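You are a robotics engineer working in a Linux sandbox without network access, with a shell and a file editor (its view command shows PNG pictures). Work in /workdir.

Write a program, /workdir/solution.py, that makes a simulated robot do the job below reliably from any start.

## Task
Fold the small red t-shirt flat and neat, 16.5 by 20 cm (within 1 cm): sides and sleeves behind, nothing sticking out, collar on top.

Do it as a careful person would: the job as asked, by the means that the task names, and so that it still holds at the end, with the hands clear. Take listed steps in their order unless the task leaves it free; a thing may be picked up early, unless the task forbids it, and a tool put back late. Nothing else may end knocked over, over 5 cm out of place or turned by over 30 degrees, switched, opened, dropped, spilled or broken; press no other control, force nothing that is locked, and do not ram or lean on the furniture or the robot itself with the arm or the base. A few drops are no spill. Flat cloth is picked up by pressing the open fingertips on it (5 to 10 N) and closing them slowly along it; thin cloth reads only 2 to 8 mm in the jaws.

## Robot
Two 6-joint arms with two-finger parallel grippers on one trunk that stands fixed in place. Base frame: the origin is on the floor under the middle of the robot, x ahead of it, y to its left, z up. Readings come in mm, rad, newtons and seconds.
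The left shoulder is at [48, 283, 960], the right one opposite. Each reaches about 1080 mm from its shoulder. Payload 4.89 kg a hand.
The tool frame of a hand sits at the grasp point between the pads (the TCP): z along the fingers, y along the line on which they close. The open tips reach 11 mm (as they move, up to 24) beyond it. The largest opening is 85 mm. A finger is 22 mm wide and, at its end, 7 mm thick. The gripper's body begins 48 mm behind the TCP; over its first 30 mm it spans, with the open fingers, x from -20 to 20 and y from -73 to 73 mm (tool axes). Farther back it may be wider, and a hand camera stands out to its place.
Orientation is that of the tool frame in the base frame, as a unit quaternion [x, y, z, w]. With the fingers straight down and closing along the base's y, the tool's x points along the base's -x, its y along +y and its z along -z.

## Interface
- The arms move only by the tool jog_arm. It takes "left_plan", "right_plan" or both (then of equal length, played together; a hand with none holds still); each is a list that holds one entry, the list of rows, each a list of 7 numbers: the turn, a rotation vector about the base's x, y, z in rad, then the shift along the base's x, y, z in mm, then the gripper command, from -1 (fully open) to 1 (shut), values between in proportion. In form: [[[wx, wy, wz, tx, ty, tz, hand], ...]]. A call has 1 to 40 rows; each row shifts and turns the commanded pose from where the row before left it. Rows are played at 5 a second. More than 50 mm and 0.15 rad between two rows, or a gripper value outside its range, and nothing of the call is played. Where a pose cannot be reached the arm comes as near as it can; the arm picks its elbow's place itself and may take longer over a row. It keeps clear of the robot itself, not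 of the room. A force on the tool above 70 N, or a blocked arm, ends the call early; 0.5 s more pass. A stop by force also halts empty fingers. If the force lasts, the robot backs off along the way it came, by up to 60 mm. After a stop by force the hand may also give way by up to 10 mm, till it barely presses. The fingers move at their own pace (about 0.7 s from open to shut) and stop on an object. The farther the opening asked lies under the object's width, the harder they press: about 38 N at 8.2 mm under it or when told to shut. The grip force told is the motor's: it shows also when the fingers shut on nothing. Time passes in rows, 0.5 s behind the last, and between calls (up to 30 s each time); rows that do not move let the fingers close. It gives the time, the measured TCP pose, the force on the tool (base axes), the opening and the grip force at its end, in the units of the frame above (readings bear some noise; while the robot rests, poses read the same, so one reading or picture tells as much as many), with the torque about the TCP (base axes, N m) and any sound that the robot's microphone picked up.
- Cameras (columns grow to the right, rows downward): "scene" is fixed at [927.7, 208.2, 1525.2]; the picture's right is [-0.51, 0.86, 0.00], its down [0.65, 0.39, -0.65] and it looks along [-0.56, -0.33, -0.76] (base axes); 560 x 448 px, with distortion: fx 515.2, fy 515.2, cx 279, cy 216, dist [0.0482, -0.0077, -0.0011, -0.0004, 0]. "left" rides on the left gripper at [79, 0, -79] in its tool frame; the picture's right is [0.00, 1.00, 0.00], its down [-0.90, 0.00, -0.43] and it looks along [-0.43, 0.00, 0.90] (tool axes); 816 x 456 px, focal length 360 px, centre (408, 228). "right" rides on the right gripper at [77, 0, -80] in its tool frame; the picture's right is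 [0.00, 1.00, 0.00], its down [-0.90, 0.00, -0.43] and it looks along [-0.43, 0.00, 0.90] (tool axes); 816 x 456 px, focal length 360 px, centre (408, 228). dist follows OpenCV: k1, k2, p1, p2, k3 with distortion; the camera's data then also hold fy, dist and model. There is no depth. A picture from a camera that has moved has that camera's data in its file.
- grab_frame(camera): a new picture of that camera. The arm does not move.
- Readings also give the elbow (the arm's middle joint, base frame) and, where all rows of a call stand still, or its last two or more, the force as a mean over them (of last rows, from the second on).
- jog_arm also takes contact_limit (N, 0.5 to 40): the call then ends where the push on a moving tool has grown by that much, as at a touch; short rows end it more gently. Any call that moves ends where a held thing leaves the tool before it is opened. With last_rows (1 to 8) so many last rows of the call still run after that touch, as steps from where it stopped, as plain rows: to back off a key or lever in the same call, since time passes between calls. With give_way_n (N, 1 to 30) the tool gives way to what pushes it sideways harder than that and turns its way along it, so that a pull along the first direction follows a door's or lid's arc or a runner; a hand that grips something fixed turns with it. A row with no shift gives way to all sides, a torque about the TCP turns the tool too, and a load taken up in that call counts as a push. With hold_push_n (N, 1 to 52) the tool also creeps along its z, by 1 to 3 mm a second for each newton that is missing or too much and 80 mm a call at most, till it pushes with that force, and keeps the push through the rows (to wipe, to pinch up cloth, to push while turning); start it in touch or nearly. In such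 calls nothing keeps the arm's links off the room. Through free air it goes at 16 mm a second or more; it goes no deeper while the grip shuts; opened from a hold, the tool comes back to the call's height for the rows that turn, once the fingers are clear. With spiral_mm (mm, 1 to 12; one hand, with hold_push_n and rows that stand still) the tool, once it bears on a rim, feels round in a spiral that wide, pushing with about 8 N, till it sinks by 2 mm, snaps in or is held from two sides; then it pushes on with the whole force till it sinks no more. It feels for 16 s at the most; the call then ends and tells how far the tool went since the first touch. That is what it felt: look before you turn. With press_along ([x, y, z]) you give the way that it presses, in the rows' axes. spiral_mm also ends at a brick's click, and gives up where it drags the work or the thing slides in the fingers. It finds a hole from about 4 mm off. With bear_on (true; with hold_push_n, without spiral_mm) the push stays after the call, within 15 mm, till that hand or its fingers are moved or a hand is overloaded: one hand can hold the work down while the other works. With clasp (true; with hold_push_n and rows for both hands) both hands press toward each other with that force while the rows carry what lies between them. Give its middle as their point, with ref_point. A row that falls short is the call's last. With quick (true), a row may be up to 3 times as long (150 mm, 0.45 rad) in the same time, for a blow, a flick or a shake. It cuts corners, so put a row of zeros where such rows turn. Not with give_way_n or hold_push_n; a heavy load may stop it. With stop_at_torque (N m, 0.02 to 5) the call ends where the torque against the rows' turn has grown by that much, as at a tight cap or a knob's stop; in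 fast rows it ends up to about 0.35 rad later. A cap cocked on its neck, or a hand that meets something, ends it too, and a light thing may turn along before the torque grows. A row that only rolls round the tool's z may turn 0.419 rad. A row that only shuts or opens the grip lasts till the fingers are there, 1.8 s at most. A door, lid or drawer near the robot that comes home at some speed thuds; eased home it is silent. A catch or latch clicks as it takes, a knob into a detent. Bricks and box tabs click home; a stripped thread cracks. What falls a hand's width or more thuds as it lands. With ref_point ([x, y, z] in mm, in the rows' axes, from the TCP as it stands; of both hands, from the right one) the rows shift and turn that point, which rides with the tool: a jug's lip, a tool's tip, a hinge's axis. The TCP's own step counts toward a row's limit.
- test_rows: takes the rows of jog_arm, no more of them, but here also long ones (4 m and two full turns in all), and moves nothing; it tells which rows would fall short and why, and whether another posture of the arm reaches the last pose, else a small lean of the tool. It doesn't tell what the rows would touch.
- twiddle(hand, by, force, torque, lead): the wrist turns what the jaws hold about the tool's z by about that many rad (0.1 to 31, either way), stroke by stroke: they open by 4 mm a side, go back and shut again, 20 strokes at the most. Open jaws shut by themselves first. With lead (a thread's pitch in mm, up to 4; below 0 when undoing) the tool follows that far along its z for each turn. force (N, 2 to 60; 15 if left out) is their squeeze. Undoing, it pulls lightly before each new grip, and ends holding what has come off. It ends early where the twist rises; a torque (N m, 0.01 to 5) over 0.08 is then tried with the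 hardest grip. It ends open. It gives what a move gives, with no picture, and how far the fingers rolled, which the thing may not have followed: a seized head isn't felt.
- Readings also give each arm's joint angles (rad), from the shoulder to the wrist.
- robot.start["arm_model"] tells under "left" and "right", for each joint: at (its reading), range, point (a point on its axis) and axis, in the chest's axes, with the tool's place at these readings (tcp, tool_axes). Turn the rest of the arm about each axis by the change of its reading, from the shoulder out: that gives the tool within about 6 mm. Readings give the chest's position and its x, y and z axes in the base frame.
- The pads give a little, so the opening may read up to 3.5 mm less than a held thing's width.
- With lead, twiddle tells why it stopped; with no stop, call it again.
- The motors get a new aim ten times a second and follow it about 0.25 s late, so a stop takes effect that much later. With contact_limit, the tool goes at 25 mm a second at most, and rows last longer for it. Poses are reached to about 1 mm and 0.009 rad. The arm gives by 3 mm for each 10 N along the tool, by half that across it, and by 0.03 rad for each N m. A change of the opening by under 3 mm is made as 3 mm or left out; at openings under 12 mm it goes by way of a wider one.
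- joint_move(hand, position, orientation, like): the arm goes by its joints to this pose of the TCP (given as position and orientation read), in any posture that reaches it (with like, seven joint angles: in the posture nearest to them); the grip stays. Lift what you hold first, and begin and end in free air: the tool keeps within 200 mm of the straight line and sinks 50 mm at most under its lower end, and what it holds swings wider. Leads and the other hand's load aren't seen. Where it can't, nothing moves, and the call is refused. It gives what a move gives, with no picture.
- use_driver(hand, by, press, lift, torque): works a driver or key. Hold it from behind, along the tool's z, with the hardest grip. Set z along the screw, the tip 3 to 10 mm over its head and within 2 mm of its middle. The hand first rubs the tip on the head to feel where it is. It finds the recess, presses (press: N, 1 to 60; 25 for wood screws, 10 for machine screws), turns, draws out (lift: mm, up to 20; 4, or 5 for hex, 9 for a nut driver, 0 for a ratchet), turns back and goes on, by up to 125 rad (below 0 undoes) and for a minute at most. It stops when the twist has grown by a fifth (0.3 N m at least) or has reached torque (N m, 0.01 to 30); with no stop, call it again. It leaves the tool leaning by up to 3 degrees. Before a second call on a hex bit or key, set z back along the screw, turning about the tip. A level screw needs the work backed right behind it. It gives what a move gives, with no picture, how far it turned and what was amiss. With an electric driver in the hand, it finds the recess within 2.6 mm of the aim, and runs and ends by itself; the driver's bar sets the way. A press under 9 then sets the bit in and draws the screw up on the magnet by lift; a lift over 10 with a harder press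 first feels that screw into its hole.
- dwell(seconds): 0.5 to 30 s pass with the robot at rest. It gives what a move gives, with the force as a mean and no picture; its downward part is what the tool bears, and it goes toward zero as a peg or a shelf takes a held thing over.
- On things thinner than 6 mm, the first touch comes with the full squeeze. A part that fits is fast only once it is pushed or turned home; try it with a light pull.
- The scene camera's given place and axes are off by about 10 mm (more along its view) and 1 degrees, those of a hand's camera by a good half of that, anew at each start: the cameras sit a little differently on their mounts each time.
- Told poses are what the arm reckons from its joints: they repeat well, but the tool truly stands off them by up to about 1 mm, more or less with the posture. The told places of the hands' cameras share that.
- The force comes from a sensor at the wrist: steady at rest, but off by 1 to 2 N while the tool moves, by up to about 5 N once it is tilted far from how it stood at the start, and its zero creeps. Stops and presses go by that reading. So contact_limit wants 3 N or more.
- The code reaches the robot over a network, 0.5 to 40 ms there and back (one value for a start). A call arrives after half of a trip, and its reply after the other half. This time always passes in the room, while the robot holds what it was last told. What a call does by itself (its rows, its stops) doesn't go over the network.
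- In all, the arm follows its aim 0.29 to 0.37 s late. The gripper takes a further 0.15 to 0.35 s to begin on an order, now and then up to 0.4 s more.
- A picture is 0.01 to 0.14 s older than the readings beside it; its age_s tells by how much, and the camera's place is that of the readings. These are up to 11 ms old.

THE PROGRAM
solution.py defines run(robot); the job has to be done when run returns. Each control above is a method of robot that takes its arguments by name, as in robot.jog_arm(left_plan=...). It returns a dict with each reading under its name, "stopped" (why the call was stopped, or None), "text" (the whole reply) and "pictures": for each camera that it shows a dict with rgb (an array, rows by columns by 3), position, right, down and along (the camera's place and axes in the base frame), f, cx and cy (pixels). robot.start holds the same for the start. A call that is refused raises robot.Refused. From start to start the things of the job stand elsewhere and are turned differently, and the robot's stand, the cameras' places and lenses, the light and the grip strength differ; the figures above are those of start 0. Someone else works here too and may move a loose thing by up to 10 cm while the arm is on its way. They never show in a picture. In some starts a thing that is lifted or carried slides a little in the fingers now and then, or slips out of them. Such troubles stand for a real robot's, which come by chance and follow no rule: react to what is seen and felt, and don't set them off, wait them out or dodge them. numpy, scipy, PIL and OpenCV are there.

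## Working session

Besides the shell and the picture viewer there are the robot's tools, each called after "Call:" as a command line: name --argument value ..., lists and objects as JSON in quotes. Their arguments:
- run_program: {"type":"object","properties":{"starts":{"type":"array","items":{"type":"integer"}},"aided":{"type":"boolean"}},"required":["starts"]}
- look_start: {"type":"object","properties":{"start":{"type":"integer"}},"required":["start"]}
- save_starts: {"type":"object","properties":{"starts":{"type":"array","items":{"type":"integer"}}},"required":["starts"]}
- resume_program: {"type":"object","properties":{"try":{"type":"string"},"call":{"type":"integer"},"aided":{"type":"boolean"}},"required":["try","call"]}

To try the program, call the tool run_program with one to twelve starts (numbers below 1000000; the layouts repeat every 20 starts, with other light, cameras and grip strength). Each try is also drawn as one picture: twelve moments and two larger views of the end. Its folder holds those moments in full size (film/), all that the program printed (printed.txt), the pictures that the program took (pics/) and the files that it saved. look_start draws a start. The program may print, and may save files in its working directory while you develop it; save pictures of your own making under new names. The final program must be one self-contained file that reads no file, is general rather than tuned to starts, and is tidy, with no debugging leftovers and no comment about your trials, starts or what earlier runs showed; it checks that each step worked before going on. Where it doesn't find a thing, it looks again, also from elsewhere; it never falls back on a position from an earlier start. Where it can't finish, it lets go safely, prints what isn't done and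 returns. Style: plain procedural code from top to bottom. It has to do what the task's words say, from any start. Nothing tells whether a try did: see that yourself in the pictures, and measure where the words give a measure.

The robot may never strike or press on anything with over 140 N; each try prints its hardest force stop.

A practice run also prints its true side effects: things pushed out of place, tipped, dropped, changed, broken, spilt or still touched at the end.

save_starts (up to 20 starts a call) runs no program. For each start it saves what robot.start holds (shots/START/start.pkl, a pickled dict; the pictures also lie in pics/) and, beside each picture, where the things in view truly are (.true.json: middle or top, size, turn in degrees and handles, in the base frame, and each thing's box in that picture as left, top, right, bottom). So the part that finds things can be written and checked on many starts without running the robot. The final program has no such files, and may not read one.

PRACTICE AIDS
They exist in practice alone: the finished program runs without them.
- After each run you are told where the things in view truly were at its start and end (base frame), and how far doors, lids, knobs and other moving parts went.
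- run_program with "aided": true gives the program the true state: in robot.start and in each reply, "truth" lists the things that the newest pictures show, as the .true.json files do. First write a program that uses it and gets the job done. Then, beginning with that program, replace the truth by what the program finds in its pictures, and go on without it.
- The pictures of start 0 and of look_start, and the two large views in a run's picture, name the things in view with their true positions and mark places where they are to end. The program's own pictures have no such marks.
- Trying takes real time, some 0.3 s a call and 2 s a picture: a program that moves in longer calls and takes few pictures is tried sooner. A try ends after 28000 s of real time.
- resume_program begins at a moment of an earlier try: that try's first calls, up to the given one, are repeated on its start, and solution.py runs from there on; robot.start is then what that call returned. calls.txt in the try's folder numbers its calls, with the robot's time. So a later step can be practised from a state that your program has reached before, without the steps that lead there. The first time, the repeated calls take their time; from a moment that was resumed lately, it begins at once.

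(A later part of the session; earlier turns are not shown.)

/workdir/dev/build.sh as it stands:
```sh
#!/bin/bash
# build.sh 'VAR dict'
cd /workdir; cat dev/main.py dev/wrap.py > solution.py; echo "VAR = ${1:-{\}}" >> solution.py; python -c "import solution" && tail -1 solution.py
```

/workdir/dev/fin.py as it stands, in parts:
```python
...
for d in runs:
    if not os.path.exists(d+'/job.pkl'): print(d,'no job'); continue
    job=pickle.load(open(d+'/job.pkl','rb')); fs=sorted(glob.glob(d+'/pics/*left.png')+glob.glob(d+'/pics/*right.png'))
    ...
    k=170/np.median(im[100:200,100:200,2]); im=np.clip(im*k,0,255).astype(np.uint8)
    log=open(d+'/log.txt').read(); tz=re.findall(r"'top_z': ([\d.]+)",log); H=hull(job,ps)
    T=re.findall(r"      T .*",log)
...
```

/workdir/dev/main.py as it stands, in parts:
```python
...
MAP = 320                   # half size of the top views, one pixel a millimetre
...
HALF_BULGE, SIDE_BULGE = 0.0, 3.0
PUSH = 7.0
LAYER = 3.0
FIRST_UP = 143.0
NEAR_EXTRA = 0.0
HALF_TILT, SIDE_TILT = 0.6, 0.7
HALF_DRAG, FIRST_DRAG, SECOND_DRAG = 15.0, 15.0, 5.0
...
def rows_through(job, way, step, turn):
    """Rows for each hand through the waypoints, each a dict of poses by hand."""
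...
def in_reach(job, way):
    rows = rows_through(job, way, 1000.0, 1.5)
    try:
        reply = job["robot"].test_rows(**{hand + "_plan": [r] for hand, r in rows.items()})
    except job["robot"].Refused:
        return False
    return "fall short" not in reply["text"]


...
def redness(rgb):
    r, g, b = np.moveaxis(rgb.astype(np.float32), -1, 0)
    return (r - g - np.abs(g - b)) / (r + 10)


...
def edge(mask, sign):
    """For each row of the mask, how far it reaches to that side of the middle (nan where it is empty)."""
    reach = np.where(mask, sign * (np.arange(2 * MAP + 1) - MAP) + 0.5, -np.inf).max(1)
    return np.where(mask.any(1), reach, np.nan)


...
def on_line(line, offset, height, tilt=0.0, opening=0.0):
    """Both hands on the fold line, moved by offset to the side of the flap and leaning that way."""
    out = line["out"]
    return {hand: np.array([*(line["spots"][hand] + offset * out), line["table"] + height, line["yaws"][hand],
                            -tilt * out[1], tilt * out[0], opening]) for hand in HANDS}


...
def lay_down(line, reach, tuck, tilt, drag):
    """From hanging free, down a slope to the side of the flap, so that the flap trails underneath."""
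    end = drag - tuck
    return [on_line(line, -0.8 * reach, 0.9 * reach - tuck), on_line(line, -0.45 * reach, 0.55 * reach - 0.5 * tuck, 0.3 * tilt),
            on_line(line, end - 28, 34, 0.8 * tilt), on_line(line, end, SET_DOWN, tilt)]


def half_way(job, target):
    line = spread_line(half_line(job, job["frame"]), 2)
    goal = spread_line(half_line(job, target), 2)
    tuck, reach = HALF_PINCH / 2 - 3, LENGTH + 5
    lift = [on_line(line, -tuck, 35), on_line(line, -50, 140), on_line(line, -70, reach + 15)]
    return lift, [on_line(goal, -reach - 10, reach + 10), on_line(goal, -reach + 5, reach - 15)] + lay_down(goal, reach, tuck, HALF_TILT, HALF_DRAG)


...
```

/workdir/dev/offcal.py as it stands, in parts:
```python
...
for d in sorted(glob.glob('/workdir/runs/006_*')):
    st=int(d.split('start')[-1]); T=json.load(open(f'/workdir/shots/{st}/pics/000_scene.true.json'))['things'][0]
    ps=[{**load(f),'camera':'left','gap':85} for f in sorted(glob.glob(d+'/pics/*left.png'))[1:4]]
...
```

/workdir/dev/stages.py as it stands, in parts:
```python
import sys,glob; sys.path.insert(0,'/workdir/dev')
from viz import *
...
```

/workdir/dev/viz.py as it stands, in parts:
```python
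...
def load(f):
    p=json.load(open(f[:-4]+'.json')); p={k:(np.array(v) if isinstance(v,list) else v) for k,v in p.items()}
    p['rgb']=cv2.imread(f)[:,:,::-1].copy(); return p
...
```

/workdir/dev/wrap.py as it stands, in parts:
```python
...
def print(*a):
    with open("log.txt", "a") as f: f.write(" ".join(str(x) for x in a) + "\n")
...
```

View /workdir/pics/t.png

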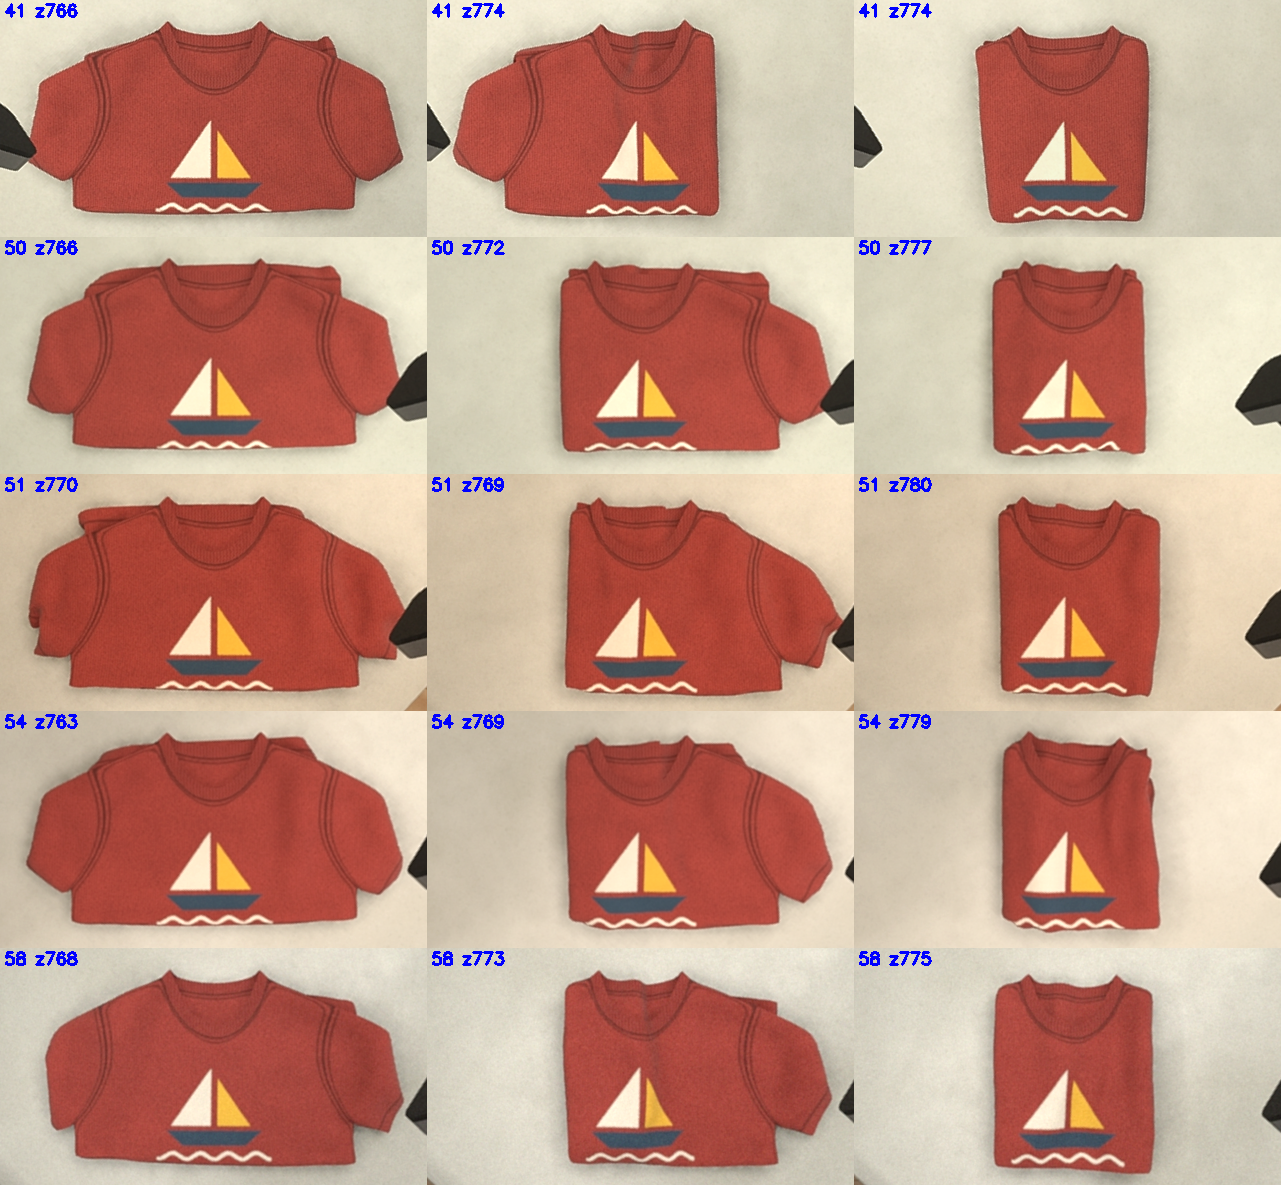

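```bash
cd /workdir; cat > dev/edges.py <<'EOF'
import sys,glob,pickle,re; sys.path.insert(0,'/workdir/dev')
from viz import load,os
from main import *
runs=sorted(sum([glob.glob(g) for g in sys.argv[1].split(',')],[]),key=lambda d:(d.split('_')[0],int(d.split('start')[-1])))
for d in runs:
    if not os.path.exists(d+'/job.pkl'): continue
    job=pickle.load(open(d+'/job.pkl','rb')); log=open(d+'/log.txt').read()
    m=re.findall(r'other edge \[(.*?)\] (\S+) (\S+)',log)
    if not m: continue
    m=m[-1]; o=np.array(m[0].split(),float); s=1 if job['frame'][1]>0 else -1; r=MAP+np.array([-80,-15,50])
    print(d.split('start')[-1],re.search(r'\{.*\}',log)[0][:40].ljust(40),'first',o[[0,4,9]],'->',edge(job['mask'],s)[r],' second pinch %.0f %.0f ->'%(float(m[1]),float(m[2])),edge(job['mask'],-s)[r])
EOF
python dev/edges.py "runs/010_*,runs/011_*"; S=1.0 C=4 HX=125 HY=220 python dev/stages.py "runs/009_*" 3 2>&1 | tail -1; grep -h "  T " runs/009_start5/log.txt | cut -c1-300 | head -8
```

```text
27 {}                                       first [75.5 78.5 82.5] -> [75.5 79.5 83.5]  second pinch 86 80 -> [86.5 84.5 83.5]
30 {}                                       first [75.5 80.5 85.5] -> [77.5 79.5 83.5]  second pinch 87 76 -> [91.5 87.5 81.5]
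32 {}                                       first [76.5 79.5 75.5] -> [73.5 77.5 72.5]  second pinch 82 85 -> [84.5 91.5 92.5]
41 {}                                       first [80.5 78.5 76.5] -> [78.5 81.5 82.5]  second pinch 81 85 -> [82.5 89.5 93.5]
43 {'SECOND_DRAG': 15.0}                    first [77.5 77.5 78.5] -> [79.5 82.5 85.5]  second pinch 85 83 -> [80.5 80.5 80.5]
47 {'FIRST_UP': 170.0, 'SIDE_UP': 155.0}    first [68.5 69.5 70.5] -> [60.5 64.5 65.5]  second pinch 93 91 -> [93.5 98.5 98.5]
50 {'NEAR_EXTRA': 3.0}                      first [81.5 83.5 83.5] -> [76.5 77.5 77.5]  second pinch 79 78 -> [78.5 78.5 76.5]
51 {'HALF_INSET': 25.0}                     first [78.5 76.5 74.5] -> [68.5 69.5 71.5]  second pinch 83 87 -> [87.5 93.5 93.5]
54 {'SET_DOWN': 6.0}                        first [74.5 76.5 78.5] -> [67.5 67.5 67.5]  second pinch 87 83 -> [92.5 88.5 85.5]
57 {'FIRST_UP': 170.0, 'SIDE_UP': 155.0, 'S first [72.5 73.5 77.5] -> [59.5 60.5 64.5]  second pinch 90 85 -> [89.5 95.5 97.5]
58 {'SIDE_IN': 135.0}                       first [75.5 78.5 79.5] -> [76.5 76.5 75.5]  second pinch 86 81 -> [87.5 86.5 85.5]
    T {'centre': [566.0, 122.0, 878.0], 'top_z': 968.0, 'own_corners': [[465.0, 230.0, 780.0], [646.0, 2.0, 778.0], [653.0, -30.0, 838.0], [439.0, 233.0, 832.0]], 'lies_open': 0.15, 'neck': [570.0, 125.0, 780.0]}
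    T {'centre': [566.0, 122.0, 878.0], 'top_z': 968.0, 'own_corners': [[465.0, 230.0, 780.0], [646.0, 2.0, 778.0], [652.0, -31.0, 838.0], [439.0, 233.0, 832.0]], 'lies_open': 0.15, 'neck': [570.0, 125.0, 780.0]}
    T {'centre': [459.0, 30.0, 747.0], 'top_z': 772.0, 'own_corners': [[429.0, 200.0, 742.0], [620.0, -22.0, 744.0], [573.0, -101.0, 741.0], [347.0, 165.0, 741.0]], 'lies_open': 0.55, 'neck': [538.0, 96.0, 743.0]}
    T {'centre': [459.0, 30.0, 747.0], 'top_z': 772.0, 'own_corners': [[429.0, 200.0, 742.0], [620.0, -22.0, 744.0], [573.0, -101.0, 741.0], [347.0, 165.0, 741.0]], 'lies_open': 0.55, 'neck': [538.0, 96.0, 743.0]}
    T {'centre': [508.0, -29.0, 805.0], 'top_z': 897.0, 'own_corners': [[567.0, 39.0, 834.0], [609.0, -10.0, 745.0], [572.0, -102.0, 741.0], [494.0, 16.0, 768.0]], 'lies_open': 0.2, 'neck': [583.0, 44.0, 816.0]}
    T {'centre': [508.0, -29.0, 805.0], 'top_z': 897.0, 'own_corners': [[567.0, 39.0, 834.0], [609.0, -10.0, 745.0], [572.0, -102.0, 741.0], [493.0, 16.0, 768.0]], 'lies_open': 0.2, 'neck': [583.0, 44.0, 816.0]}
    T {'centre': [508.0, -29.0, 805.0], 'top_z': 897.0, 'own_corners': [[567.0, 39.0, 834.0], [609.0, -10.0, 745.0], [572.0, -102.0, 741.0], [493.0, 16.0, 768.0]], 'lies_open': 0.2, 'neck': [583.0, 44.0, 816.0]}
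    T {'centre': [465.0, 21.0, 751.0], 'top_z': 771.0, 'own_corners': [[501.0, 113.0, 742.0], [608.0, -9.0, 745.0], [572.0, -102.0, 741.0], [463.0, 36.0, 741.0]], 'lies_open': 0.41, 'neck': [530.0, 106.0, 755.0]}
```

```bash
cd /workdir; for d in runs/009_*; do python - $d <<'EOF'
import sys,re,ast,numpy as np
d=sys.argv[1]; L=open(d+'/log.txt').read().split('\n'); Ts=[ast.literal_eval(l.strip()[2:]) for l in L if l.startswith('    T ')]
T=Ts[2]; P=np.array(T['own_corners'])-T['neck']; y=np.radians(40)*(1 if P[0,0]<P[1,0] and abs(P[0,1])>0 and (P[0,1]-P[1,1])>0 else -1)
a=np.array([[np.cos(y),np.sin(y)],[-np.sin(y),np.cos(y)]]); print(d,L[0][:70],(P[:,:2]@a.T+[87,0]).round().tolist(),T['top_z'])
EOF
done
```

```text
runs/009_start13 {'vv': 122, 'w': 34, 'ws': 42, 'push': 10, 't': 0.5, 'wig': 0.3, 'rel' [[71.0, 150.0], [73.0, -143.0], [-4.0, -163.0], [-10.0, 186.0]] 773.0
runs/009_start15 {'vv': 122, 'w': 34, 'ws': 42, 'push': 7, 't': 0.25, 'wig': 0.3, 'rel' [[80.0, 135.0], [76.0, -146.0], [-11.0, -163.0], [-8.0, 177.0]] 776.0
runs/009_start2 {'vv': 122, 'w': 34, 'ws': 42, 'push': 7, 't': 0.5, 'wig': 0, 'rel': 2 [[68.0, 144.0], [61.0, -130.0], [-14.0, -164.0], [-10.0, 170.0]] 773.0
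runs/009_start4 {'vv': 110, 'w': 34, 'ws': 42, 'push': 7, 't': 0.7, 'wig': 0.3, 'rel': [[68.0, 154.0], [76.0, -137.0], [-9.0, -164.0], [-7.0, 182.0]] 768.0
runs/009_start5 {'vv': 135, 'w': 34, 'ws': 48, 'push': 7, 't': 0.5, 'wig': 0.3, 'rel': [[70.0, 150.0], [74.0, -143.0], [-13.0, -173.0], [-15.0, 176.0]] 772.0
runs/009_start6 {'vv': 122, 'w': 34, 'ws': 52, 'push': 7, 't': 0.5, 'wig': 0, 'rel': 2 [[72.0, 140.0], [81.0, -141.0], [-8.0, -162.0], [-8.0, 176.0]] 778.0
runs/009_start8 {'vv': 122, 'w': 34, 'ws': 34, 'push': 7, 't': 0.5, 'wig': 0, 'rel': 2 [[68.0, 154.0], [80.0, -141.0], [-13.0, -172.0], [-10.0, 164.0]] 766.0
runs/009_start9 {'vv': 122, 'w': 34, 'ws': 48, 'push': 7, 't': 0.7, 'wig': 0, 'rel': 2 [[70.0, 148.0], [68.0, -144.0], [-11.0, -163.0], [-0.0, 178.0]] 778.0
```

```bash
cd /workdir; for d in runs/009_*; do python - $d <<'EOF'
import sys,re,ast,numpy as np
d=sys.argv[1]; L=open(d+'/log.txt').read().split('\n'); Ts=[ast.literal_eval(l.strip()[2:]) for l in L if l.startswith('    T ')]
T=Ts[0]; P=np.array(T['own_corners']); print(d,L[0][:10],'hem span %.0f'%np.linalg.norm(P[0]-P[1]),P[:,2],'sleeves %.0f'%np.linalg.norm(P[2]-P[3]))
EOF
done; grep "jog" runs/009_start4/log.txt | cut -c1-200 | head -8; grep -h -A1 '#14 jog' runs/011_*/log.txt | grep ' T '; grep -h -A1 '#23 jog' runs/011_*/log.txt | grep ' T '; ls runs/011_start54/film
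```

```text
runs/009_start13 {'vv': 122 hem span 288 [783. 781. 837. 829.] sleeves 332
runs/009_start15 {'vv': 122 hem span 291 [780. 780. 833. 829.] sleeves 324
runs/009_start2 {'vv': 122 hem span 278 [783. 781. 837. 829.] sleeves 335
runs/009_start4 {'vv': 110 hem span 285 [785. 779. 836. 828.] sleeves 328
runs/009_start5 {'vv': 135 hem span 291 [780. 778. 838. 832.] sleeves 339
runs/009_start6 {'vv': 122 hem span 287 [782. 779. 833. 828.] sleeves 325
runs/009_start8 {'vv': 122 hem span 281 [783. 779. 837. 832.] sleeves 327
runs/009_start9 {'vv': 122 hem span 287 [782. 783. 840. 827.] sleeves 332
  jog 14 {} clock 3.5 real 3.8 stopped None {'left': ([452.7, 196.7, 964.0], [0.2, 0.0, -0.2], 34.4), 'right': ([502.7, -119.6, 963.5], [0.1, 0.6, 0.1], 34.0)}
  jog 6 {} clock 5.4 real 4.8 stopped None {'left': ([461.0, 146.2, 766.3], [0.1, 0.1, 1.5], 34.4), 'right': ([494.2, -71.2, 766.6], [0.5, 0.5, 0.3], 34.0)}
  jog 10 {'hold_push_n': 7} clock 9.0 real 59.1 stopped None {'left': ([461.4, 146.6, 766.3], [0.3, -1.8, 7.8], 3.6), 'right': ([494.3, -71.2, 766.3], [-1.7, 0.1, 7.1], 3.6)}
  jog 16 {} clock 12.9 real 52.3 stopped None {'left': ([493.4, 204.8, 981.4], [0.2, -0.8, -0.2], 3.6), 'right': ([636.8, 32.3, 981.2], [-1.5, 0.6, -0.3], 3.1)}
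  jog 17 {} clock 17.1 real 44.4 stopped None {'left': ([321.8, 60.2, 771.4], [0.8, 0.3, 1.7], 3.6), 'right': ([466.0, -111.7, 772.0], [-0.2, 0.6, 1.8], 3.1)}
  jog 8 {} clock 19.3 real 16.2 stopped None {'left': ([306.6, 47.5, 865.8], [-0.4, 0.6, 0.4], 17.6), 'right': ([450.9, -124.2, 865.3], [0.3, -0.5, 1.1], 18.5)}
  jog 19 {} clock 23.8 real 6.8 stopped None {'left': ([533.0, 43.8, 1054.8], [-0.6, -0.9, -0.3], 85.3), 'right': ([450.6, -400.5, 1000.1], [0.1, 0.0, -0.1], 84.8)}
  jog 20 {} clock 28.6 real 5.3 stopped None {'left': ([485.2, 162.3, 914.2], [0.2, 0.3, 0.5], 42.0), 'right': ([319.8, 26.1, 913.9], [-0.2, -0.5, 0.4], 41.6)}
      T 971.0 [[-77, 130, 44], [-43, -125, 35], [-62, -160, 93], [-46, 168, 91], [-27, -2, 42]]
      T 969.0 [[-81, 115, 45], [-55, -146, 43], [-59, -167, 83], [-61, 161, 91], [-26, 7, 37]]
      T 970.0 [[-70, 123, 36], [-56, -131, 29], [-48, -166, 90], [-57, 160, 89], [-22, 2, 40]]
      T 970.0 [[-74, 127, 41], [-57, -131, 28], [-55, -164, 86], [-57, 166, 90], [-29, 0, 41]]
      T 971.0 [[-56, 139, 33], [-75, -111, 41], [-59, -176, 99], [-62, 162, 92], [-23, -3, 42]]
      T 971.0 [[-85, 115, 47], [-76, -107, 38], [-56, -168, 95], [-58, 161, 89], [-28, 1, 42]]
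      T 970.0 [[-71, 126, 35], [-56, -134, 30], [-43, -171, 95], [-57, 162, 89], [-28, 1, 41]]
      T 970.0 [[-88, 107, 51], [-56, -142, 43], [-51, -163, 88], [-54, 164, 91], [-22, 6, 39]]
      T 765.0 [[59, 128, 2], [78, -101, 1], [-11, -156, 1], [-5, 156, 1], [89, -16, 6]]
      T 765.0 [[53, 103, 4], [51, -146, 4], [-15, -155, 1], [-5, 152, 1], [88, 15, 4]]
      T 765.0 [[81, 120, 2], [71, -115, 10], [-14, -162, 1], [-9, 152, 1], [89, 19, 7]]
      T 768.0 [[67, 123, 11], [80, -111, 2], [-5, -161, 1], [1, 158, 1], [88, 13, 7]]
      T 766.0 [[78, 124, 2], [32, -87, 6], [-15, -170, 1], [-11, 168, 1], [87, 15, 7]]
      T 766.0 [[52, 106, 1], [53, -94, 2], [-13, -155, 1], [-5, 156, 1], [89, 16, 5]]
      T 765.0 [[75, 128, 2], [57, -109, 4], [-14, -162, 1], [-2, 162, 1], [87, 16, 7]]
      T 769.0 [[28, 96, 1], [66, -139, 2], [-7, -163, 1], [-9, 155, 1], [91, 13, 4]]
00_0s.png
01_5s.png
02_23s.png
03_31s.png
04_46s.png
05_54s.png
06_67s.png
07_73s.png
08_92s.png
09_98s.png
10_110s.png
11_113s.png
```

```bash
cd /workdir; python - <<'EOF'
s=open('dev/main.py').read()
s=s.replace('''    lift = [on_line(line, -tuck, 35), on_line(line, -50, 140), on_line(line, -70, reach + 15)]
    return lift, [on_line(goal, -reach - 10, reach + 10), on_line(goal, -reach + 5, reach - 15)] + lay_down(goal, reach, tuck, HALF_TILT, HALF_DRAG)
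''','''    lift = [on_line(line, -tuck, 35), on_line(line, -50, 140), on_line(line, -70, reach + 20)]
    return (lift + [on_line(goal, -reach - 10, reach + 15)] * PAUSE,
            [on_line(goal, -reach + 5, reach - 15)] + lay_down(goal, reach, tuck, HALF_TILT, HALF_DRAG))
''')
s=s.replace('PUSH = 7.0\n','PUSH = 7.0\nPAUSE = 6\n')
s=s.replace('''    rows = rows_through(job, way, 1000.0, 1.5)
''','''    rows = rows_through(job, way, 1000.0, 1.5)
''')
open('dev/main.py','w').write(s)
EOF
dev/build.sh '{61:dict(SECOND_DRAG=15.),62:dict(SECOND_DRAG=15.,SIDE_IN=135.),63:dict(SECOND_DRAG=20.),64:dict(SECOND_DRAG=20.,SIDE_IN=135.),65:dict(SECOND_DRAG=25.),66:dict(SECOND_DRAG=25.,SIDE_IN=135.,SIDE_UP=135.),67:dict(SECOND_DRAG=15.,SIDE_IN=120.,SIDE_UP=120.,FIRST_UP=120.),68:dict(SECOND_DRAG=20.,SIDE_IN=120.,SIDE_UP=120.,FIRST_UP=120.),69:dict(SECOND_DRAG=15.,FIRST_DRAG=25.,SIDE_IN=135.),70:dict(SECOND_DRAG=20.,HALF_INSET=25.,SIDE_IN=135.),72:dict(SECOND_DRAG=15.,HALF_INSET=15.,SIDE_IN=135.),74:dict(SECOND_DRAG=20.,HALF_DRAG=40.,SIDE_IN=135.)}'
```

```text
VAR = {61:dict(SECOND_DRAG=15.),62:dict(SECOND_DRAG=15.,SIDE_IN=135.),63:dict(SECOND_DRAG=20.),64:dict(SECOND_DRAG=20.,SIDE_IN=135.),65:dict(SECOND_DRAG=25.),66:dict(SECOND_DRAG=25.,SIDE_IN=135.,SIDE_UP=135.),67:dict(SECOND_DRAG=15.,SIDE_IN=120.,SIDE_UP=120.,FIRST_UP=120.),68:dict(SECOND_DRAG=20.,SIDE_IN=120.,SIDE_UP=120.,FIRST_UP=120.),69:dict(SECOND_DRAG=15.,FIRST_DRAG=25.,SIDE_IN=135.),70:dict(SECOND_DRAG=20.,HALF_INSET=25.,SIDE_IN=135.),72:dict(SECOND_DRAG=15.,HALF_INSET=15.,SIDE_IN=135.),74:dict(SECOND_DRAG=20.,HALF_DRAG=40.,SIDE_IN=135.)}
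```

Call:
run_program --starts '[61,62,63,64,65,66,67,68,69,70,72,74]' --aided true

```text
start 61: the program ran to its end; ended at 119 s after 45 calls; force stops 0; side effects: none; picture: runs/012_start61/film.png
truly, at the start (base frame, mm): small red t-shirt middle [596.0, -98.0, 742.0], its own corners (two of the hem, then the upper outer ends) [[390.0, 52.0, 742.0], [391.0, -249.0, 742.0], [697.0, -328.0, 743.0], [696.0, 132.0, 743.0]], the middle of its top edge [776.0, -98.0, 742.0], 100% lying open
truly, at the end (base frame, mm): small red t-shirt middle [567.0, -85.0, 753.0], its own corners (two of the hem, then the upper outer ends) [[650.0, -128.0, 742.0], [622.0, -161.0, 741.0], [599.0, -76.0, 741.0], [559.0, -114.0, 754.0]], the middle of its top edge [638.0, -154.0, 749.0], 28% lying open

start 62: the program ran to its end; ended at 115 s after 45 calls; force stops 0; side effects: none; picture: runs/012_start62/film.png
truly, at the start (base frame, mm): small red t-shirt middle [473.0, -41.0, 742.0], its own corners (two of the hem, then the upper outer ends) [[264.0, 104.0, 742.0], [272.0, -197.0, 742.0], [580.0, -268.0, 743.0], [567.0, 192.0, 743.0]], the middle of its top edge [653.0, -36.0, 742.0], 100% lying open
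truly, at the end (base frame, mm): small red t-shirt middle [445.0, -25.0, 754.0], its own corners (two of the hem, then the upper outer ends) [[542.0, -48.0, 742.0], [494.0, -107.0, 741.0], [468.0, -21.0, 741.0], [453.0, -54.0, 747.0]], the middle of its top edge [517.0, -92.0, 748.0], 28% lying open

start 63: the program ran to its end; ended at 116 s after 45 calls; force stops 0; side effects: none; picture: runs/012_start63/film.png
truly, at the start (base frame, mm): small red t-shirt middle [489.0, 60.0, 742.0], its own corners (two of the hem, then the upper outer ends) [[252.0, 154.0, 742.0], [329.0, -138.0, 742.0], [645.0, -137.0, 743.0], [528.0, 308.0, 743.0]], the middle of its top edge [663.0, 106.0, 742.0], 100% lying open; yellow gumdrop middle [950.0, -135.0, 750.0], turned 0.0 degrees
truly, at the end (base frame, mm): small red t-shirt middle [465.0, 44.0, 752.0], its own corners (two of the hem, then the upper outer ends) [[521.0, 124.0, 741.0], [539.0, 92.0, 742.0], [454.0, 85.0, 749.0], [476.0, 35.0, 741.0]], the middle of its top edge [538.0, 108.0, 747.0], 28% lying open

start 64: the program ran to its end; ended at 118 s after 45 calls; force stops 0; side effects: none; picture: runs/012_start64/film.png
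truly, at the start (base frame, mm): small red t-shirt middle [488.0, 40.0, 742.0], its own corners (two of the hem, then the upper outer ends) [[262.0, 157.0, 742.0], [308.0, -140.0, 742.0], [622.0, -173.0, 743.0], [553.0, 282.0, 743.0]], the middle of its top edge [666.0, 67.0, 742.0], 100% lying open; yellow gumdrop middle [950.0, -185.0, 750.0], turned 0.0 degrees; gingerbread side middle [1010.0, -108.0, 775.0], turned 0.0 degrees; red gumdrop middle [1005.0, -185.0, 750.0], turned 0.0 degrees; gingerbread side middle [1010.0, -63.0, 775.0], turned 0.0 degrees
truly, at the end (base frame, mm): small red t-shirt middle [466.0, 20.0, 754.0], its own corners (two of the hem, then the upper outer ends) [[519.0, 100.0, 742.0], [553.0, 60.0, 741.0], [473.0, 52.0, 754.0], [460.0, 20.0, 741.0]], the middle of its top edge [532.0, 89.0, 763.0], 30% lying open

start 65: the program ran to its end; ended at 119 s after 45 calls; force stops 0; side effects: none; picture: runs/012_start65/film.png
truly, at the start (base frame, mm): small red t-shirt middle [496.0, 41.0, 742.0], its own corners (two of the hem, then the upper outer ends) [[277.0, 171.0, 742.0], [307.0, -129.0, 742.0], [619.0, -178.0, 743.0], [573.0, 280.0, 743.0]], the middle of its top edge [675.0, 59.0, 742.0], 100% lying open
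truly, at the end (base frame, mm): small red t-shirt middle [477.0, 22.0, 752.0], its own corners (two of the hem, then the upper outer ends) [[532.0, 108.0, 741.0], [548.0, 75.0, 741.0], [467.0, 51.0, 750.0], [488.0, 27.0, 741.0]], the middle of its top edge [547.0, 86.0, 753.0], 29% lying open

start 66: the program ran to its end; ended at 116 s after 45 calls; force stops 0; side effects: none; picture: runs/012_start66/film.png
truly, at the start (base frame, mm): small red t-shirt middle [487.0, 10.0, 742.0], its own corners (two of the hem, then the upper outer ends) [[294.0, 176.0, 742.0], [271.0, -125.0, 742.0], [570.0, -228.0, 743.0], [605.0, 231.0, 743.0]], the middle of its top edge [666.0, -4.0, 742.0], 100% lying open
truly, at the end (base frame, mm): small red t-shirt middle [467.0, 30.0, 752.0], its own corners (two of the hem, then the upper outer ends) [[556.0, -20.0, 742.0], [507.0, -40.0, 742.0], [483.0, 33.0, 741.0], [448.0, 24.0, 753.0]], the middle of its top edge [538.0, -36.0, 746.0], 28% lying open

start 67: the program ran to its end; ended at 119 s after 45 calls; force stops 0; side effects: none; picture: runs/012_start67/film.png
truly, at the start (base frame, mm): small red t-shirt middle [547.0, 98.0, 742.0], its own corners (two of the hem, then the upper outer ends) [[299.0, 151.0, 742.0], [422.0, -124.0, 742.0], [734.0, -71.0, 743.0], [545.0, 349.0, 743.0]], the middle of its top edge [712.0, 172.0, 742.0], 100% lying open; yellow gumdrop middle [1000.0, -85.0, 750.0], turned 0.0 degrees
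truly, at the end (base frame, mm): small red t-shirt middle [526.0, 81.0, 752.0], its own corners (two of the hem, then the upper outer ends) [[587.0, 156.0, 742.0], [606.0, 96.0, 747.0], [543.0, 79.0, 743.0], [517.0, 99.0, 741.0]], the middle of its top edge [597.0, 148.0, 759.0], 28% lying open

start 68: the program ran to its end; ended at 117 s after 45 calls; force stops 0; side effects: none; picture: runs/012_start68/film.png
truly, at the start (base frame, mm): small red t-shirt middle [500.0, -15.0, 742.0], its own corners (two of the hem, then the upper outer ends) [[305.0, 149.0, 742.0], [286.0, -151.0, 742.0], [586.0, -251.0, 743.0], [615.0, 209.0, 743.0]], the middle of its top edge [680.0, -26.0, 742.0], 100% lying open; window gable middle [1010.0, 27.0, 792.0], turned 0.0 degrees
truly, at the end (base frame, mm): small red t-shirt middle [475.0, 4.0, 752.0], its own corners (two of the hem, then the upper outer ends) [[547.0, -39.0, 742.0], [521.0, -99.0, 741.0], [461.0, -36.0, 741.0], [488.0, 4.0, 741.0]], the middle of its top edge [546.0, -65.0, 753.0], 29% lying open

start 69: the program ran to its end; ended at 119 s after 45 calls; force stops 0; side effects: none; picture: runs/012_start69/film.png
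truly, at the start (base frame, mm): small red t-shirt middle [480.0, -66.0, 742.0], its own corners (two of the hem, then the upper outer ends) [[262.0, 65.0, 742.0], [290.0, -234.0, 742.0], [602.0, -285.0, 743.0], [559.0, 173.0, 743.0]], the middle of its top edge [659.0, -49.0, 742.0], 100% lying open
truly, at the end (base frame, mm): small red t-shirt middle [453.0, -53.0, 752.0], its own corners (two of the hem, then the upper outer ends) [[527.0, -91.0, 742.0], [495.0, -117.0, 742.0], [479.0, -37.0, 741.0], [460.0, -88.0, 756.0]], the middle of its top edge [517.0, -136.0, 748.0], 29% lying open

start 70: the program ran to its end; ended at 116 s after 45 calls; force stops 0; side effects: none; picture: runs/012_start70/film.png
truly, at the start (base frame, mm): small red t-shirt middle [552.0, 120.0, 742.0], its own corners (two of the hem, then the upper outer ends) [[346.0, 269.0, 742.0], [348.0, -32.0, 742.0], [655.0, -110.0, 743.0], [651.0, 351.0, 743.0]], the middle of its top edge [732.0, 121.0, 742.0], 100% lying open
truly, at the end (base frame, mm): small red t-shirt middle [527.0, 99.0, 753.0], its own corners (two of the hem, then the upper outer ends) [[580.0, 157.0, 741.0], [626.0, 114.0, 742.0], [526.0, 127.0, 757.0], [520.0, 106.0, 741.0]], the middle of its top edge [593.0, 173.0, 753.0], 29% lying open

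start 72: the program ran to its end; ended at 118 s after 45 calls; force stops 0; side effects: none; picture: runs/012_start72/film.png
truly, at the start (base frame, mm): small red t-shirt middle [559.0, -101.0, 742.0], its own corners (two of the hem, then the upper outer ends) [[376.0, 76.0, 742.0], [336.0, -223.0, 742.0], [628.0, -342.0, 743.0], [689.0, 114.0, 743.0]], the middle of its top edge [737.0, -124.0, 742.0], 100% lying open
truly, at the end (base frame, mm): small red t-shirt middle [529.0, -85.0, 752.0], its own corners (two of the hem, then the upper outer ends) [[616.0, -121.0, 742.0], [581.0, -155.0, 741.0], [552.0, -81.0, 741.0], [536.0, -116.0, 748.0]], the middle of its top edge [603.0, -154.0, 745.0], 29% lying open

start 74: the program ran to its end; ended at 116 s after 45 calls; force stops 0; side effects: none; picture: runs/012_start74/film.png
truly, at the start (base frame, mm): small red t-shirt middle [550.0, 126.0, 742.0], its own corners (two of the hem, then the upper outer ends) [[319.0, 233.0, 742.0], [379.0, -62.0, 742.0], [694.0, -80.0, 743.0], [603.0, 371.0, 743.0]], the middle of its top edge [726.0, 161.0, 742.0], 100% lying open; yellow gumdrop middle [1000.0, -85.0, 750.0], turned 0.0 degrees
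truly, at the end (base frame, mm): small red t-shirt middle [512.0, 91.0, 754.0], its own corners (two of the hem, then the upper outer ends) [[568.0, 176.0, 741.0], [605.0, 105.0, 742.0], [519.0, 107.0, 754.0], [523.0, 90.0, 741.0]], the middle of its top edge [580.0, 158.0, 759.0], 29% lying open
```

```bash
cd /workdir; SV=0 python dev/fin.py "runs/012_*" | sed 's/SECOND_//;s/SIDE_//g'; python dev/edges.py "runs/012_*" | cut -c1-3,44-; grep -h -A1 '#14 jog' runs/012_*/log.txt | grep ' T '; echo; grep -h -A1 '#23 jog' runs/012_*/log.txt | grep ' T '; grep -h "moved\|crease" runs/012_*/log.txt | tr '\n' ' '
```

```text
61 {'DRAG': 15.0} own 167x202 f0.90 hull 171x204 f0.89 med 160 T 778.0 [[77, 33, 2], [80, -10, 1], [4, 34, 1], [3, -22, 14], [87, 6, 9]]
62 {'DRAG': 15.0, 'IN': 135.0} own 176x199 f0.88 hull 176x206 f0.87 med 171 T 775.0 [[75, 50, 2], [78, -26, 1], [2, 21, 1], [12, -13, 7], [86, 1, 8]]
63 {'DRAG': 20.0} own 172x201 f0.91 hull 178x201 f0.90 med 173 T 772.0 [[82, 22, 1], [75, -13, 2], [6, 38, 9], [-10, -14, 1], [85, -1, 7]]
64 {'DRAG': 20.0, 'IN': 135.0} own 181x201 f0.91 hull 187x203 f0.89 med 180 T 772.0 [[84, 16, 2], [80, -36, 1], [17, 13, 14], [-15, -1, 1], [85, -1, 23]]
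65 {'DRAG': 25.0} own 174x205 f0.91 hull 178x202 f0.92 med 172 T 772.0 [[90, 26, 1], [79, -9, 1], [3, 28, 10], [3, -4, 1], [86, 0, 13]]
66 {'DRAG': 25.0, 'IN': 135.0, 'UP': 135.0} own 171x198 f0.91 hull 176x203 f0.90 med 170 T 771.0 [[85, 26, 2], [64, -23, 2], [-4, 13, 1], [-23, -18, 13], [83, 2, 6]]
67 {'DRAG': 15.0, 'IN': 120.0, 'UP': 120.0, 'FIRST_UP': 120.0} own 168x200 f0.92 hull 169x199 f0.94 med 166 T 775.0 [[84, 7, 2], [56, -49, 7], [-1, -18, 3], [-6, 15, 1], [86, -5, 19]]
68 {'DRAG': 20.0, 'IN': 120.0, 'UP': 120.0, 'FIRST_UP': 120.0} own 174x205 f0.90 hull 180x203 f0.90 med 174 T 774.0 [[72, 18, 2], [92, -44, 1], [5, -36, 1], [-1, 12, 1], [88, -2, 13]]
69 {'DRAG': 15.0, 'FIRST_DRAG': 25.0, 'IN': 135.0} own 166x198 f0.92 hull 168x201 f0.92 med 164 T 775.0 [[63, 38, 2], [60, -3, 2], [-9, 41, 1], [14, -8, 16], [89, -1, 8]]
70 {'DRAG': 20.0, 'HALF_INSET': 25.0, 'IN': 135.0} own 174x200 f0.90 hull 178x202 f0.91 med 173 T 774.0 [[64, -5, 1], [63, -68, 2], [5, 15, 17], [-14, 5, 1], [84, -3, 13]]
72 {'DRAG': 15.0, 'HALF_INSET': 15.0, 'IN': 135.0} own 176x202 f0.90 hull 180x206 f0.90 med 174 T 772.0 [[74, 38, 2], [70, -11, 1], [-1, 25, 1], [11, -12, 8], [86, 4, 5]]
74 {'DRAG': 20.0, 'HALF_DRAG': 40.0, 'IN': 135.0} own 183x200 f0.90 hull 179x199 f0.92 med 172 T 776.0 [[88, 20, 1], [66, -57, 2], [5, 4, 14], [-4, -11, 1], [85, -1, 19]]
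61  first [75.5 75.5 72.5] -> [72.5 72.5 75.5]  second pinch 85 90 -> [81.5 85.5 88.5]
62  first [78.5 80.5 72.5] -> [82.5 83.5 74.5]  second pinch 80 87 -> [81.5 88.5 91.5]
63  first [77.5 77.5 77.5] -> [82.5 85.5 86.5]  second pinch 85 84 -> [83.5 84.5 84.5]
64  first [78.5 80.5 80.5] -> [79.5 83.5 82.5]  second pinch 84 81 -> [87.5 94.5 96.5]
65  first [75.5 78.5 83.5] -> [80.5 84.5 89.5]  second pinch 87 78 -> [88.5 86.5 81.5]
66  first [74.5 75.5 76.5] -> [81.5 85.5 85.5]  second pinch 87 86 -> [86.5 83.5 81.5]
67  first [74.5 76.5 78.5] -> [79.5 78.5 78.5]  second pinch 87 83 -> [87.5 87.5 85.5]
68  first [71.5 74.5 76.5] -> [77.5 80.5 82.5]  second pinch 89 85 -> [91.5 90.5 90.5]
69  first [68.5 69.5 68.5] -> [69.5 67.5 65.5]  second pinch 93 93 -> [ 90.5  95.5 100.5]
70  first [69.5 73.5 75.5] -> [73.5 76.5 77.5]  second pinch 91 85 -> [93.5 93.5 93.5]
72  first [76.5 78.5 76.5] -> [79.5 80.5 75.5]  second pinch 84 85 -> [83.5 91.5 97.5]
74  first [74.5 79.5 82.5] -> [79.5 81.5 86.5]  second pinch 86 78 -> [94.5 90.5 87.5]
      T 970.0 [[42, 43, 44], [-113, -164, 38], [-139, -176, 91], [62, 51, 87], [-9, -87, 41]]
      T 971.0 [[75, 36, 42], [-118, -162, 36], [-145, -174, 90], [93, 45, 85], [-14, -85, 43]]
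      T 970.0 [[-87, 150, 34], [55, -60, 37], [49, -97, 94], [-98, 184, 88], [7, 54, 42]]
      T 969.0 [[-109, 142, 34], [43, -62, 31], [69, -82, 92], [-119, 181, 87], [-1, 66, 39]]
      T 968.0 [[-113, 140, 35], [49, -58, 28], [77, -76, 89], [-127, 178, 87], [-7, 70, 38]]
      T 969.0 [[46, 51, 31], [-113, -166, 42], [-127, -178, 94], [68, 66, 86], [-5, -73, 42]]
      T 970.0 [[-64, 144, 35], [7, -84, 35], [30, -127, 93], [-62, 182, 88], [13, 38, 41]]
      T 969.0 [[68, 57, 44], [-116, -142, 30], [-134, -179, 86], [84, 59, 86], [-7, -78, 39]]
      T 969.0 [[60, 21, 38], [-141, -154, 42], [-152, -174, 88], [83, 32, 73], [-28, -101, 34]]
      T 972.0 [[-140, 171, 47], [59, -35, 30], [77, -59, 95], [-113, 192, 88], [-7, 82, 42]]
      T 971.0 [[69, 67, 42], [-101, -165, 40], [-122, -187, 97], [67, 88, 96], [2, -70, 43]]
      T 968.0 [[-101, 144, 35], [34, -70, 30], [70, -90, 90], [-109, 182, 87], [1, 62, 38]]

      T 764.0 [[71, 129, 2], [72, -115, 2], [0, -146, 1], [-9, 149, 1], [90, -19, 7]]
      T 764.0 [[75, 138, 2], [83, -120, 2], [-10, -157, 1], [5, 164, 1], [89, -20, 7]]
      T 767.0 [[85, 122, 11], [79, -122, 2], [-16, -160, 1], [-9, 158, 1], [87, 17, 8]]
      T 768.0 [[72, 133, 2], [74, -126, 2], [-14, -158, 1], [-16, 156, 1], [88, 20, 7]]
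      T 769.0 [[77, 134, 2], [83, -133, 2], [-10, -163, 1], [-4, 161, 1], [89, 13, 7]]
      T 765.0 [[82, 125, 2], [55, -125, 1], [-14, -162, 1], [-10, 156, 1], [85, -15, 7]]
      T 764.0 [[79, 112, 2], [56, -94, 2], [-15, -158, 1], [-5, 163, 1], [88, 19, 7]]
      T 771.0 [[72, 143, 2], [81, -109, 6], [-6, -160, 2], [4, 171, 1], [90, -19, 7]]
      T 765.0 [[63, 133, 4], [61, -116, 1], [-5, -159, 1], [-4, 161, 1], [91, -26, 2]]
      T 774.0 [[70, 142, 2], [65, -110, 12], [-16, -158, 2], [12, 173, 1], [87, 20, 5]]
      T 768.0 [[70, 136, 2], [70, -113, 2], [-12, -168, 1], [-11, 165, 1], [89, -15, 3]]
      T 766.0 [[89, 124, 3], [68, -124, 12], [-14, -156, 1], [-8, 157, 1], [87, 18, 7]]
moved? 0 crease -101.5 101.5 moved? 0 moved? 0 moved? 0 crease -97.0 102.5 moved? 0 moved? 0 moved? 0 crease -96.5 101.5 moved? 0 moved? 0 moved? 0 crease -97.5 102.5 moved? 0 moved? 0 moved? 0 crease -97.5 102.5 moved? 0 moved? 0 moved? 0 crease -95.5 101.5 moved? 0 moved? 122 moved? 0 crease -97.5 101.5 moved? 0 moved? 0 moved? 0 crease -96.5 102.5 moved? 0 moved? 0 moved? 0 crease -100.5 101.5 moved? 37 moved? 304 moved? 0 crease -101.5 101.5 moved? 0 moved? 0 moved? 0 crease -102.5 100.5 moved? 0 moved? 0 moved? 0 crease -98.5 103.5 moved? 0 moved? 0 
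```

View /workdir/pics/t.png

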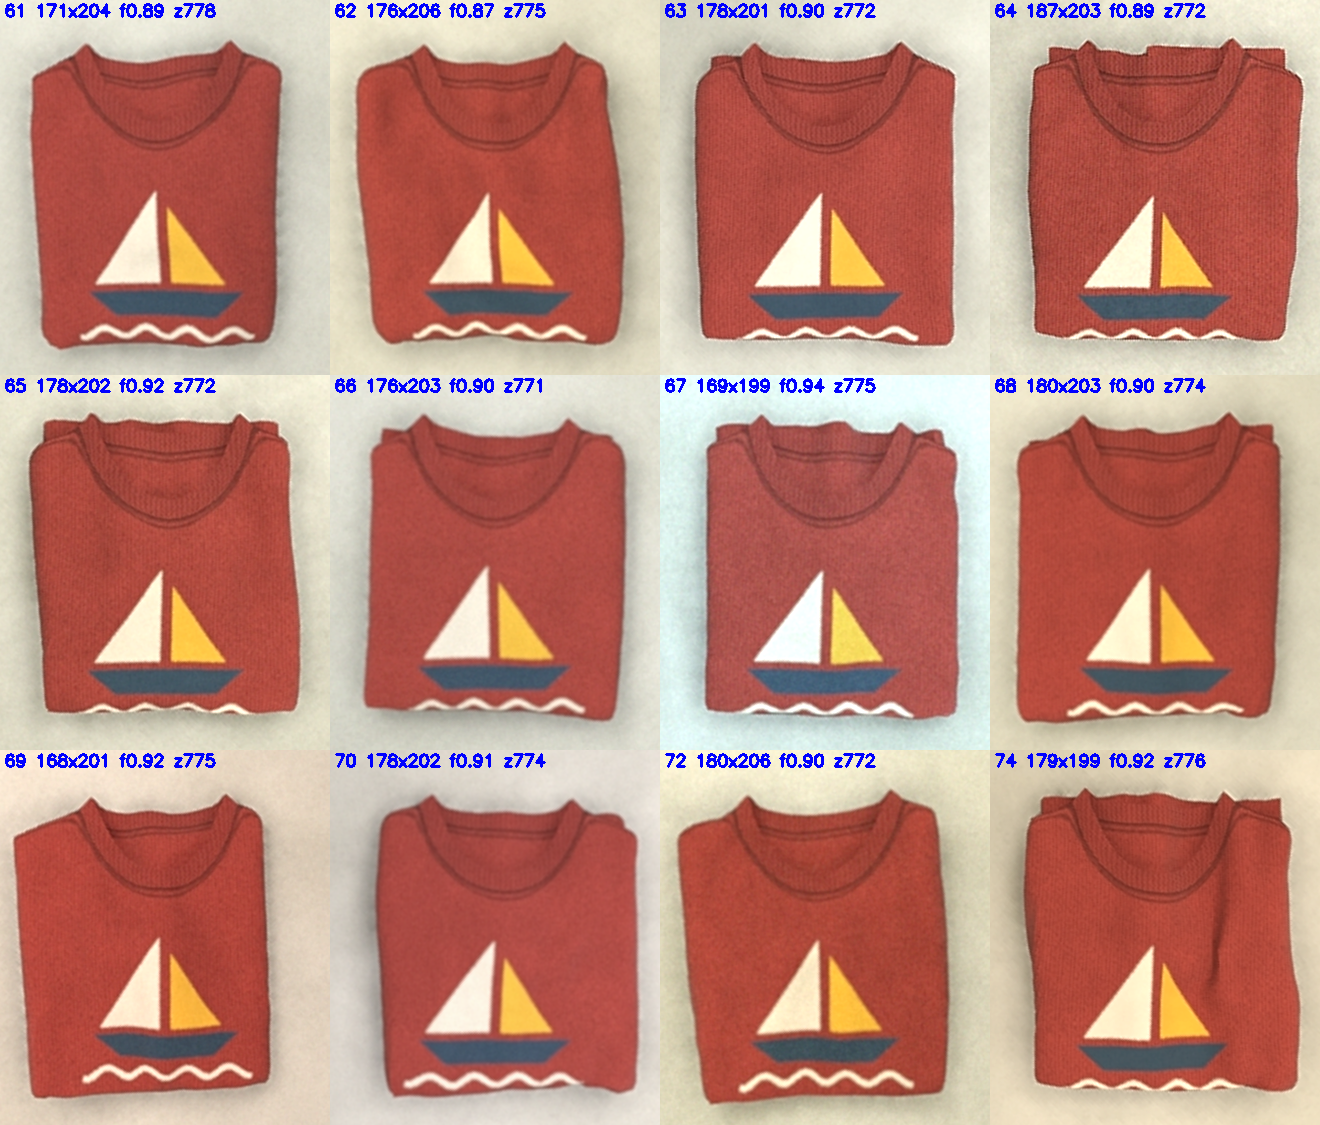

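```bash
cd /workdir; cat > dev/bias.py <<'EOF'
import sys,glob,pickle,re; sys.path.insert(0,'/workdir/dev')
from viz import load,os,json
from main import *
# flat shirt: measured vs true, per run
for d in sorted(glob.glob('runs/012_*')):
    job=pickle.load(open(d+'/job.pkl','rb')); m=job['flat']; st=int(d.split('start')[-1])%20
    T=json.load(open(f'shots/{st}/pics/000_scene.true.json'))['things'][0]; P=np.array(T['own_corners'])[:,:2]; hm=P[:2].mean(0)
    hem=np.nanmedian(edge(m.T,-1)[MAP-120:MAP+120]); W=(edge(m,1)+edge(m,-1))
    print(d[-2:],'cloth %.1f'%job['cloth'],job['mount'].round(3),'hemW',np.nanmedian(W[MAP-int(hem)+5:MAP-int(hem)+60]),'/%.1f'%np.linalg.norm(P[0]-P[1]),'span',np.nanmax(W),'/%.1f'%np.linalg.norm(P[2]-P[3]),'neck',hem+edge(m.T,1)[MAP],'/%.1f'%np.linalg.norm(T['neck'][:2]-hm),'L',hem+np.nanmax(edge(m.T,1)))
EOF
python dev/bias.py; python - <<'EOF'
import sys; sys.path.insert(0,'/workdir/dev')
from viz import *; from main import redness
import glob
for d in ['012_start61','012_start67','012_start69','012_start72','012_start63']:
    f=sorted(glob.glob(f'/workdir/runs/{d}/pics/*left.png')+glob.glob(f'/workdir/runs/{d}/pics/*right.png'))[2]; p=load(f); r=redness(p['rgb'])
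    row=150; i=np.argmax(r[row]>.27); print(d,p['rgb'][row,i-4:i+5].tolist(),r[row,i-4:i+5].round(2))
EOF
```

```text
61 cloth 745.7 [ 1.796e+00 -3.370e-01  3.446e+00  3.000e-03 -3.000e-03 -3.000e-03] hemW 297.0 /301.0 span 471.0 /460.0 neck 381.0 /385.5 L 395.0
62 cloth 747.4 [ 2.422e+00  2.528e+00 -8.511e+00 -3.000e-03  3.000e-03 -1.300e-02] hemW 295.0 /301.1 span 469.0 /460.2 neck 379.0 /385.1 L 393.0
63 cloth 743.3 [-5.741e+00 -2.493e+00 -1.558e+00 -6.000e-03 -4.000e-03  1.100e-02] hemW 298.0 /302.0 span 473.0 /460.1 neck 383.0 /385.2 L 397.0
64 cloth 744.4 [ 4.566e+00  2.948e+00  3.229e+00 -4.000e-03  1.000e-03  8.000e-03] hemW 298.0 /300.5 span 473.0 /460.2 neck 383.0 /385.5 L 397.0
65 cloth 741.8 [ 3.2290e+00 -5.1220e+00  1.1039e+01 -6.0000e-03  1.0000e-03 -9.0000e-03] hemW 300.0 /301.5 span 475.0 /460.3 neck 385.0 /384.9 L 399.0
66 cloth 748.8 [-2.175e+00 -4.109e+00 -4.739e+00 -2.000e-03  0.000e+00  1.800e-02] hemW 295.0 /300.9 span 467.0 /460.3 neck 379.0 /384.6 L 392.0
67 cloth 745.2 [ 3.160e+00  2.053e+00 -8.905e+00 -1.100e-02  6.000e-03 -2.000e-03] hemW 299.0 /301.3 span 474.0 /460.6 neck 383.0 /385.6 L 397.0
68 cloth 747.3 [ 1.470e+00  2.283e+00 -6.680e-01  6.000e-03 -2.000e-03 -6.000e-03] hemW 299.0 /300.6 span 473.0 /460.9 neck 383.0 /385.3 L 397.0
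69 cloth 761.1 [-5.43   0.375  4.95  -0.     0.017 -0.022] hemW 287.0 /300.3 span 456.0 /460.0 neck 369.0 /384.6 L 383.0
70 cloth 755.5 [-9.3200e-01 -4.8580e+00 -1.4776e+01 -3.0000e-03  1.0000e-03 -1.2000e-02] hemW 295.0 /301.0 span 467.0 /461.0 neck 379.0 /385.0 L 393.0
72 cloth 735.6 [-2.3840e+00 -7.4500e-01  1.6759e+01 -5.0000e-03 -3.0000e-03 -1.0000e-03] hemW 295.0 /301.7 span 467.0 /460.1 neck 378.0 /384.3 L 392.0
74 cloth 753.4 [-2.480e-01  3.399e+00  2.337e+00  7.000e-03 -3.000e-03 -2.000e-03] hemW 301.0 /301.0 span 477.0 /460.1 neck 387.0 /384.5 L 401.0
012_start61 [[164, 163, 151], [169, 165, 154], [172, 160, 151], [119, 88, 80], [103, 50, 43], [125, 58, 53], [131, 58, 52], [134, 59, 52], [131, 56, 49]] [-0.06 -0.04  0.02  0.18  0.41  0.46  0.48  0.47  0.48]
012_start67 [[200, 219, 212], [205, 218, 214], [189, 185, 182], [140, 110, 105], [135, 80, 74], [153, 81, 76], [154, 75, 71], [161, 81, 75], [163, 84, 76]] [-0.12 -0.08  0.01  0.17  0.34  0.41  0.46  0.43  0.41]
012_start69 [[151, 140, 126], [150, 138, 125], [150, 134, 122], [125, 97, 87], [102, 55, 47], [100, 39, 32], [115, 46, 40], [121, 49, 43], [119, 46, 39]] [-0.02 -0.01  0.02  0.13  0.35  0.49  0.5   0.5   0.51]
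012_start72 [[171, 166, 144], [171, 162, 142], [161, 143, 125], [124, 86, 72], [102, 46, 34], [122, 54, 41], [133, 59, 48], [136, 59, 48], [132, 55, 44]] [-0.09 -0.06  0.    0.18  0.39  0.42  0.44  0.45  0.46]
012_start63 [[194, 191, 176], [197, 194, 179], [218, 208, 193], [173, 143, 130], [123, 68, 57], [136, 62, 54], [148, 65, 56], [154, 68, 60], [159, 72, 64]] [-0.06 -0.06 -0.02  0.09  0.33  0.45  0.47  0.48  0.47]
```

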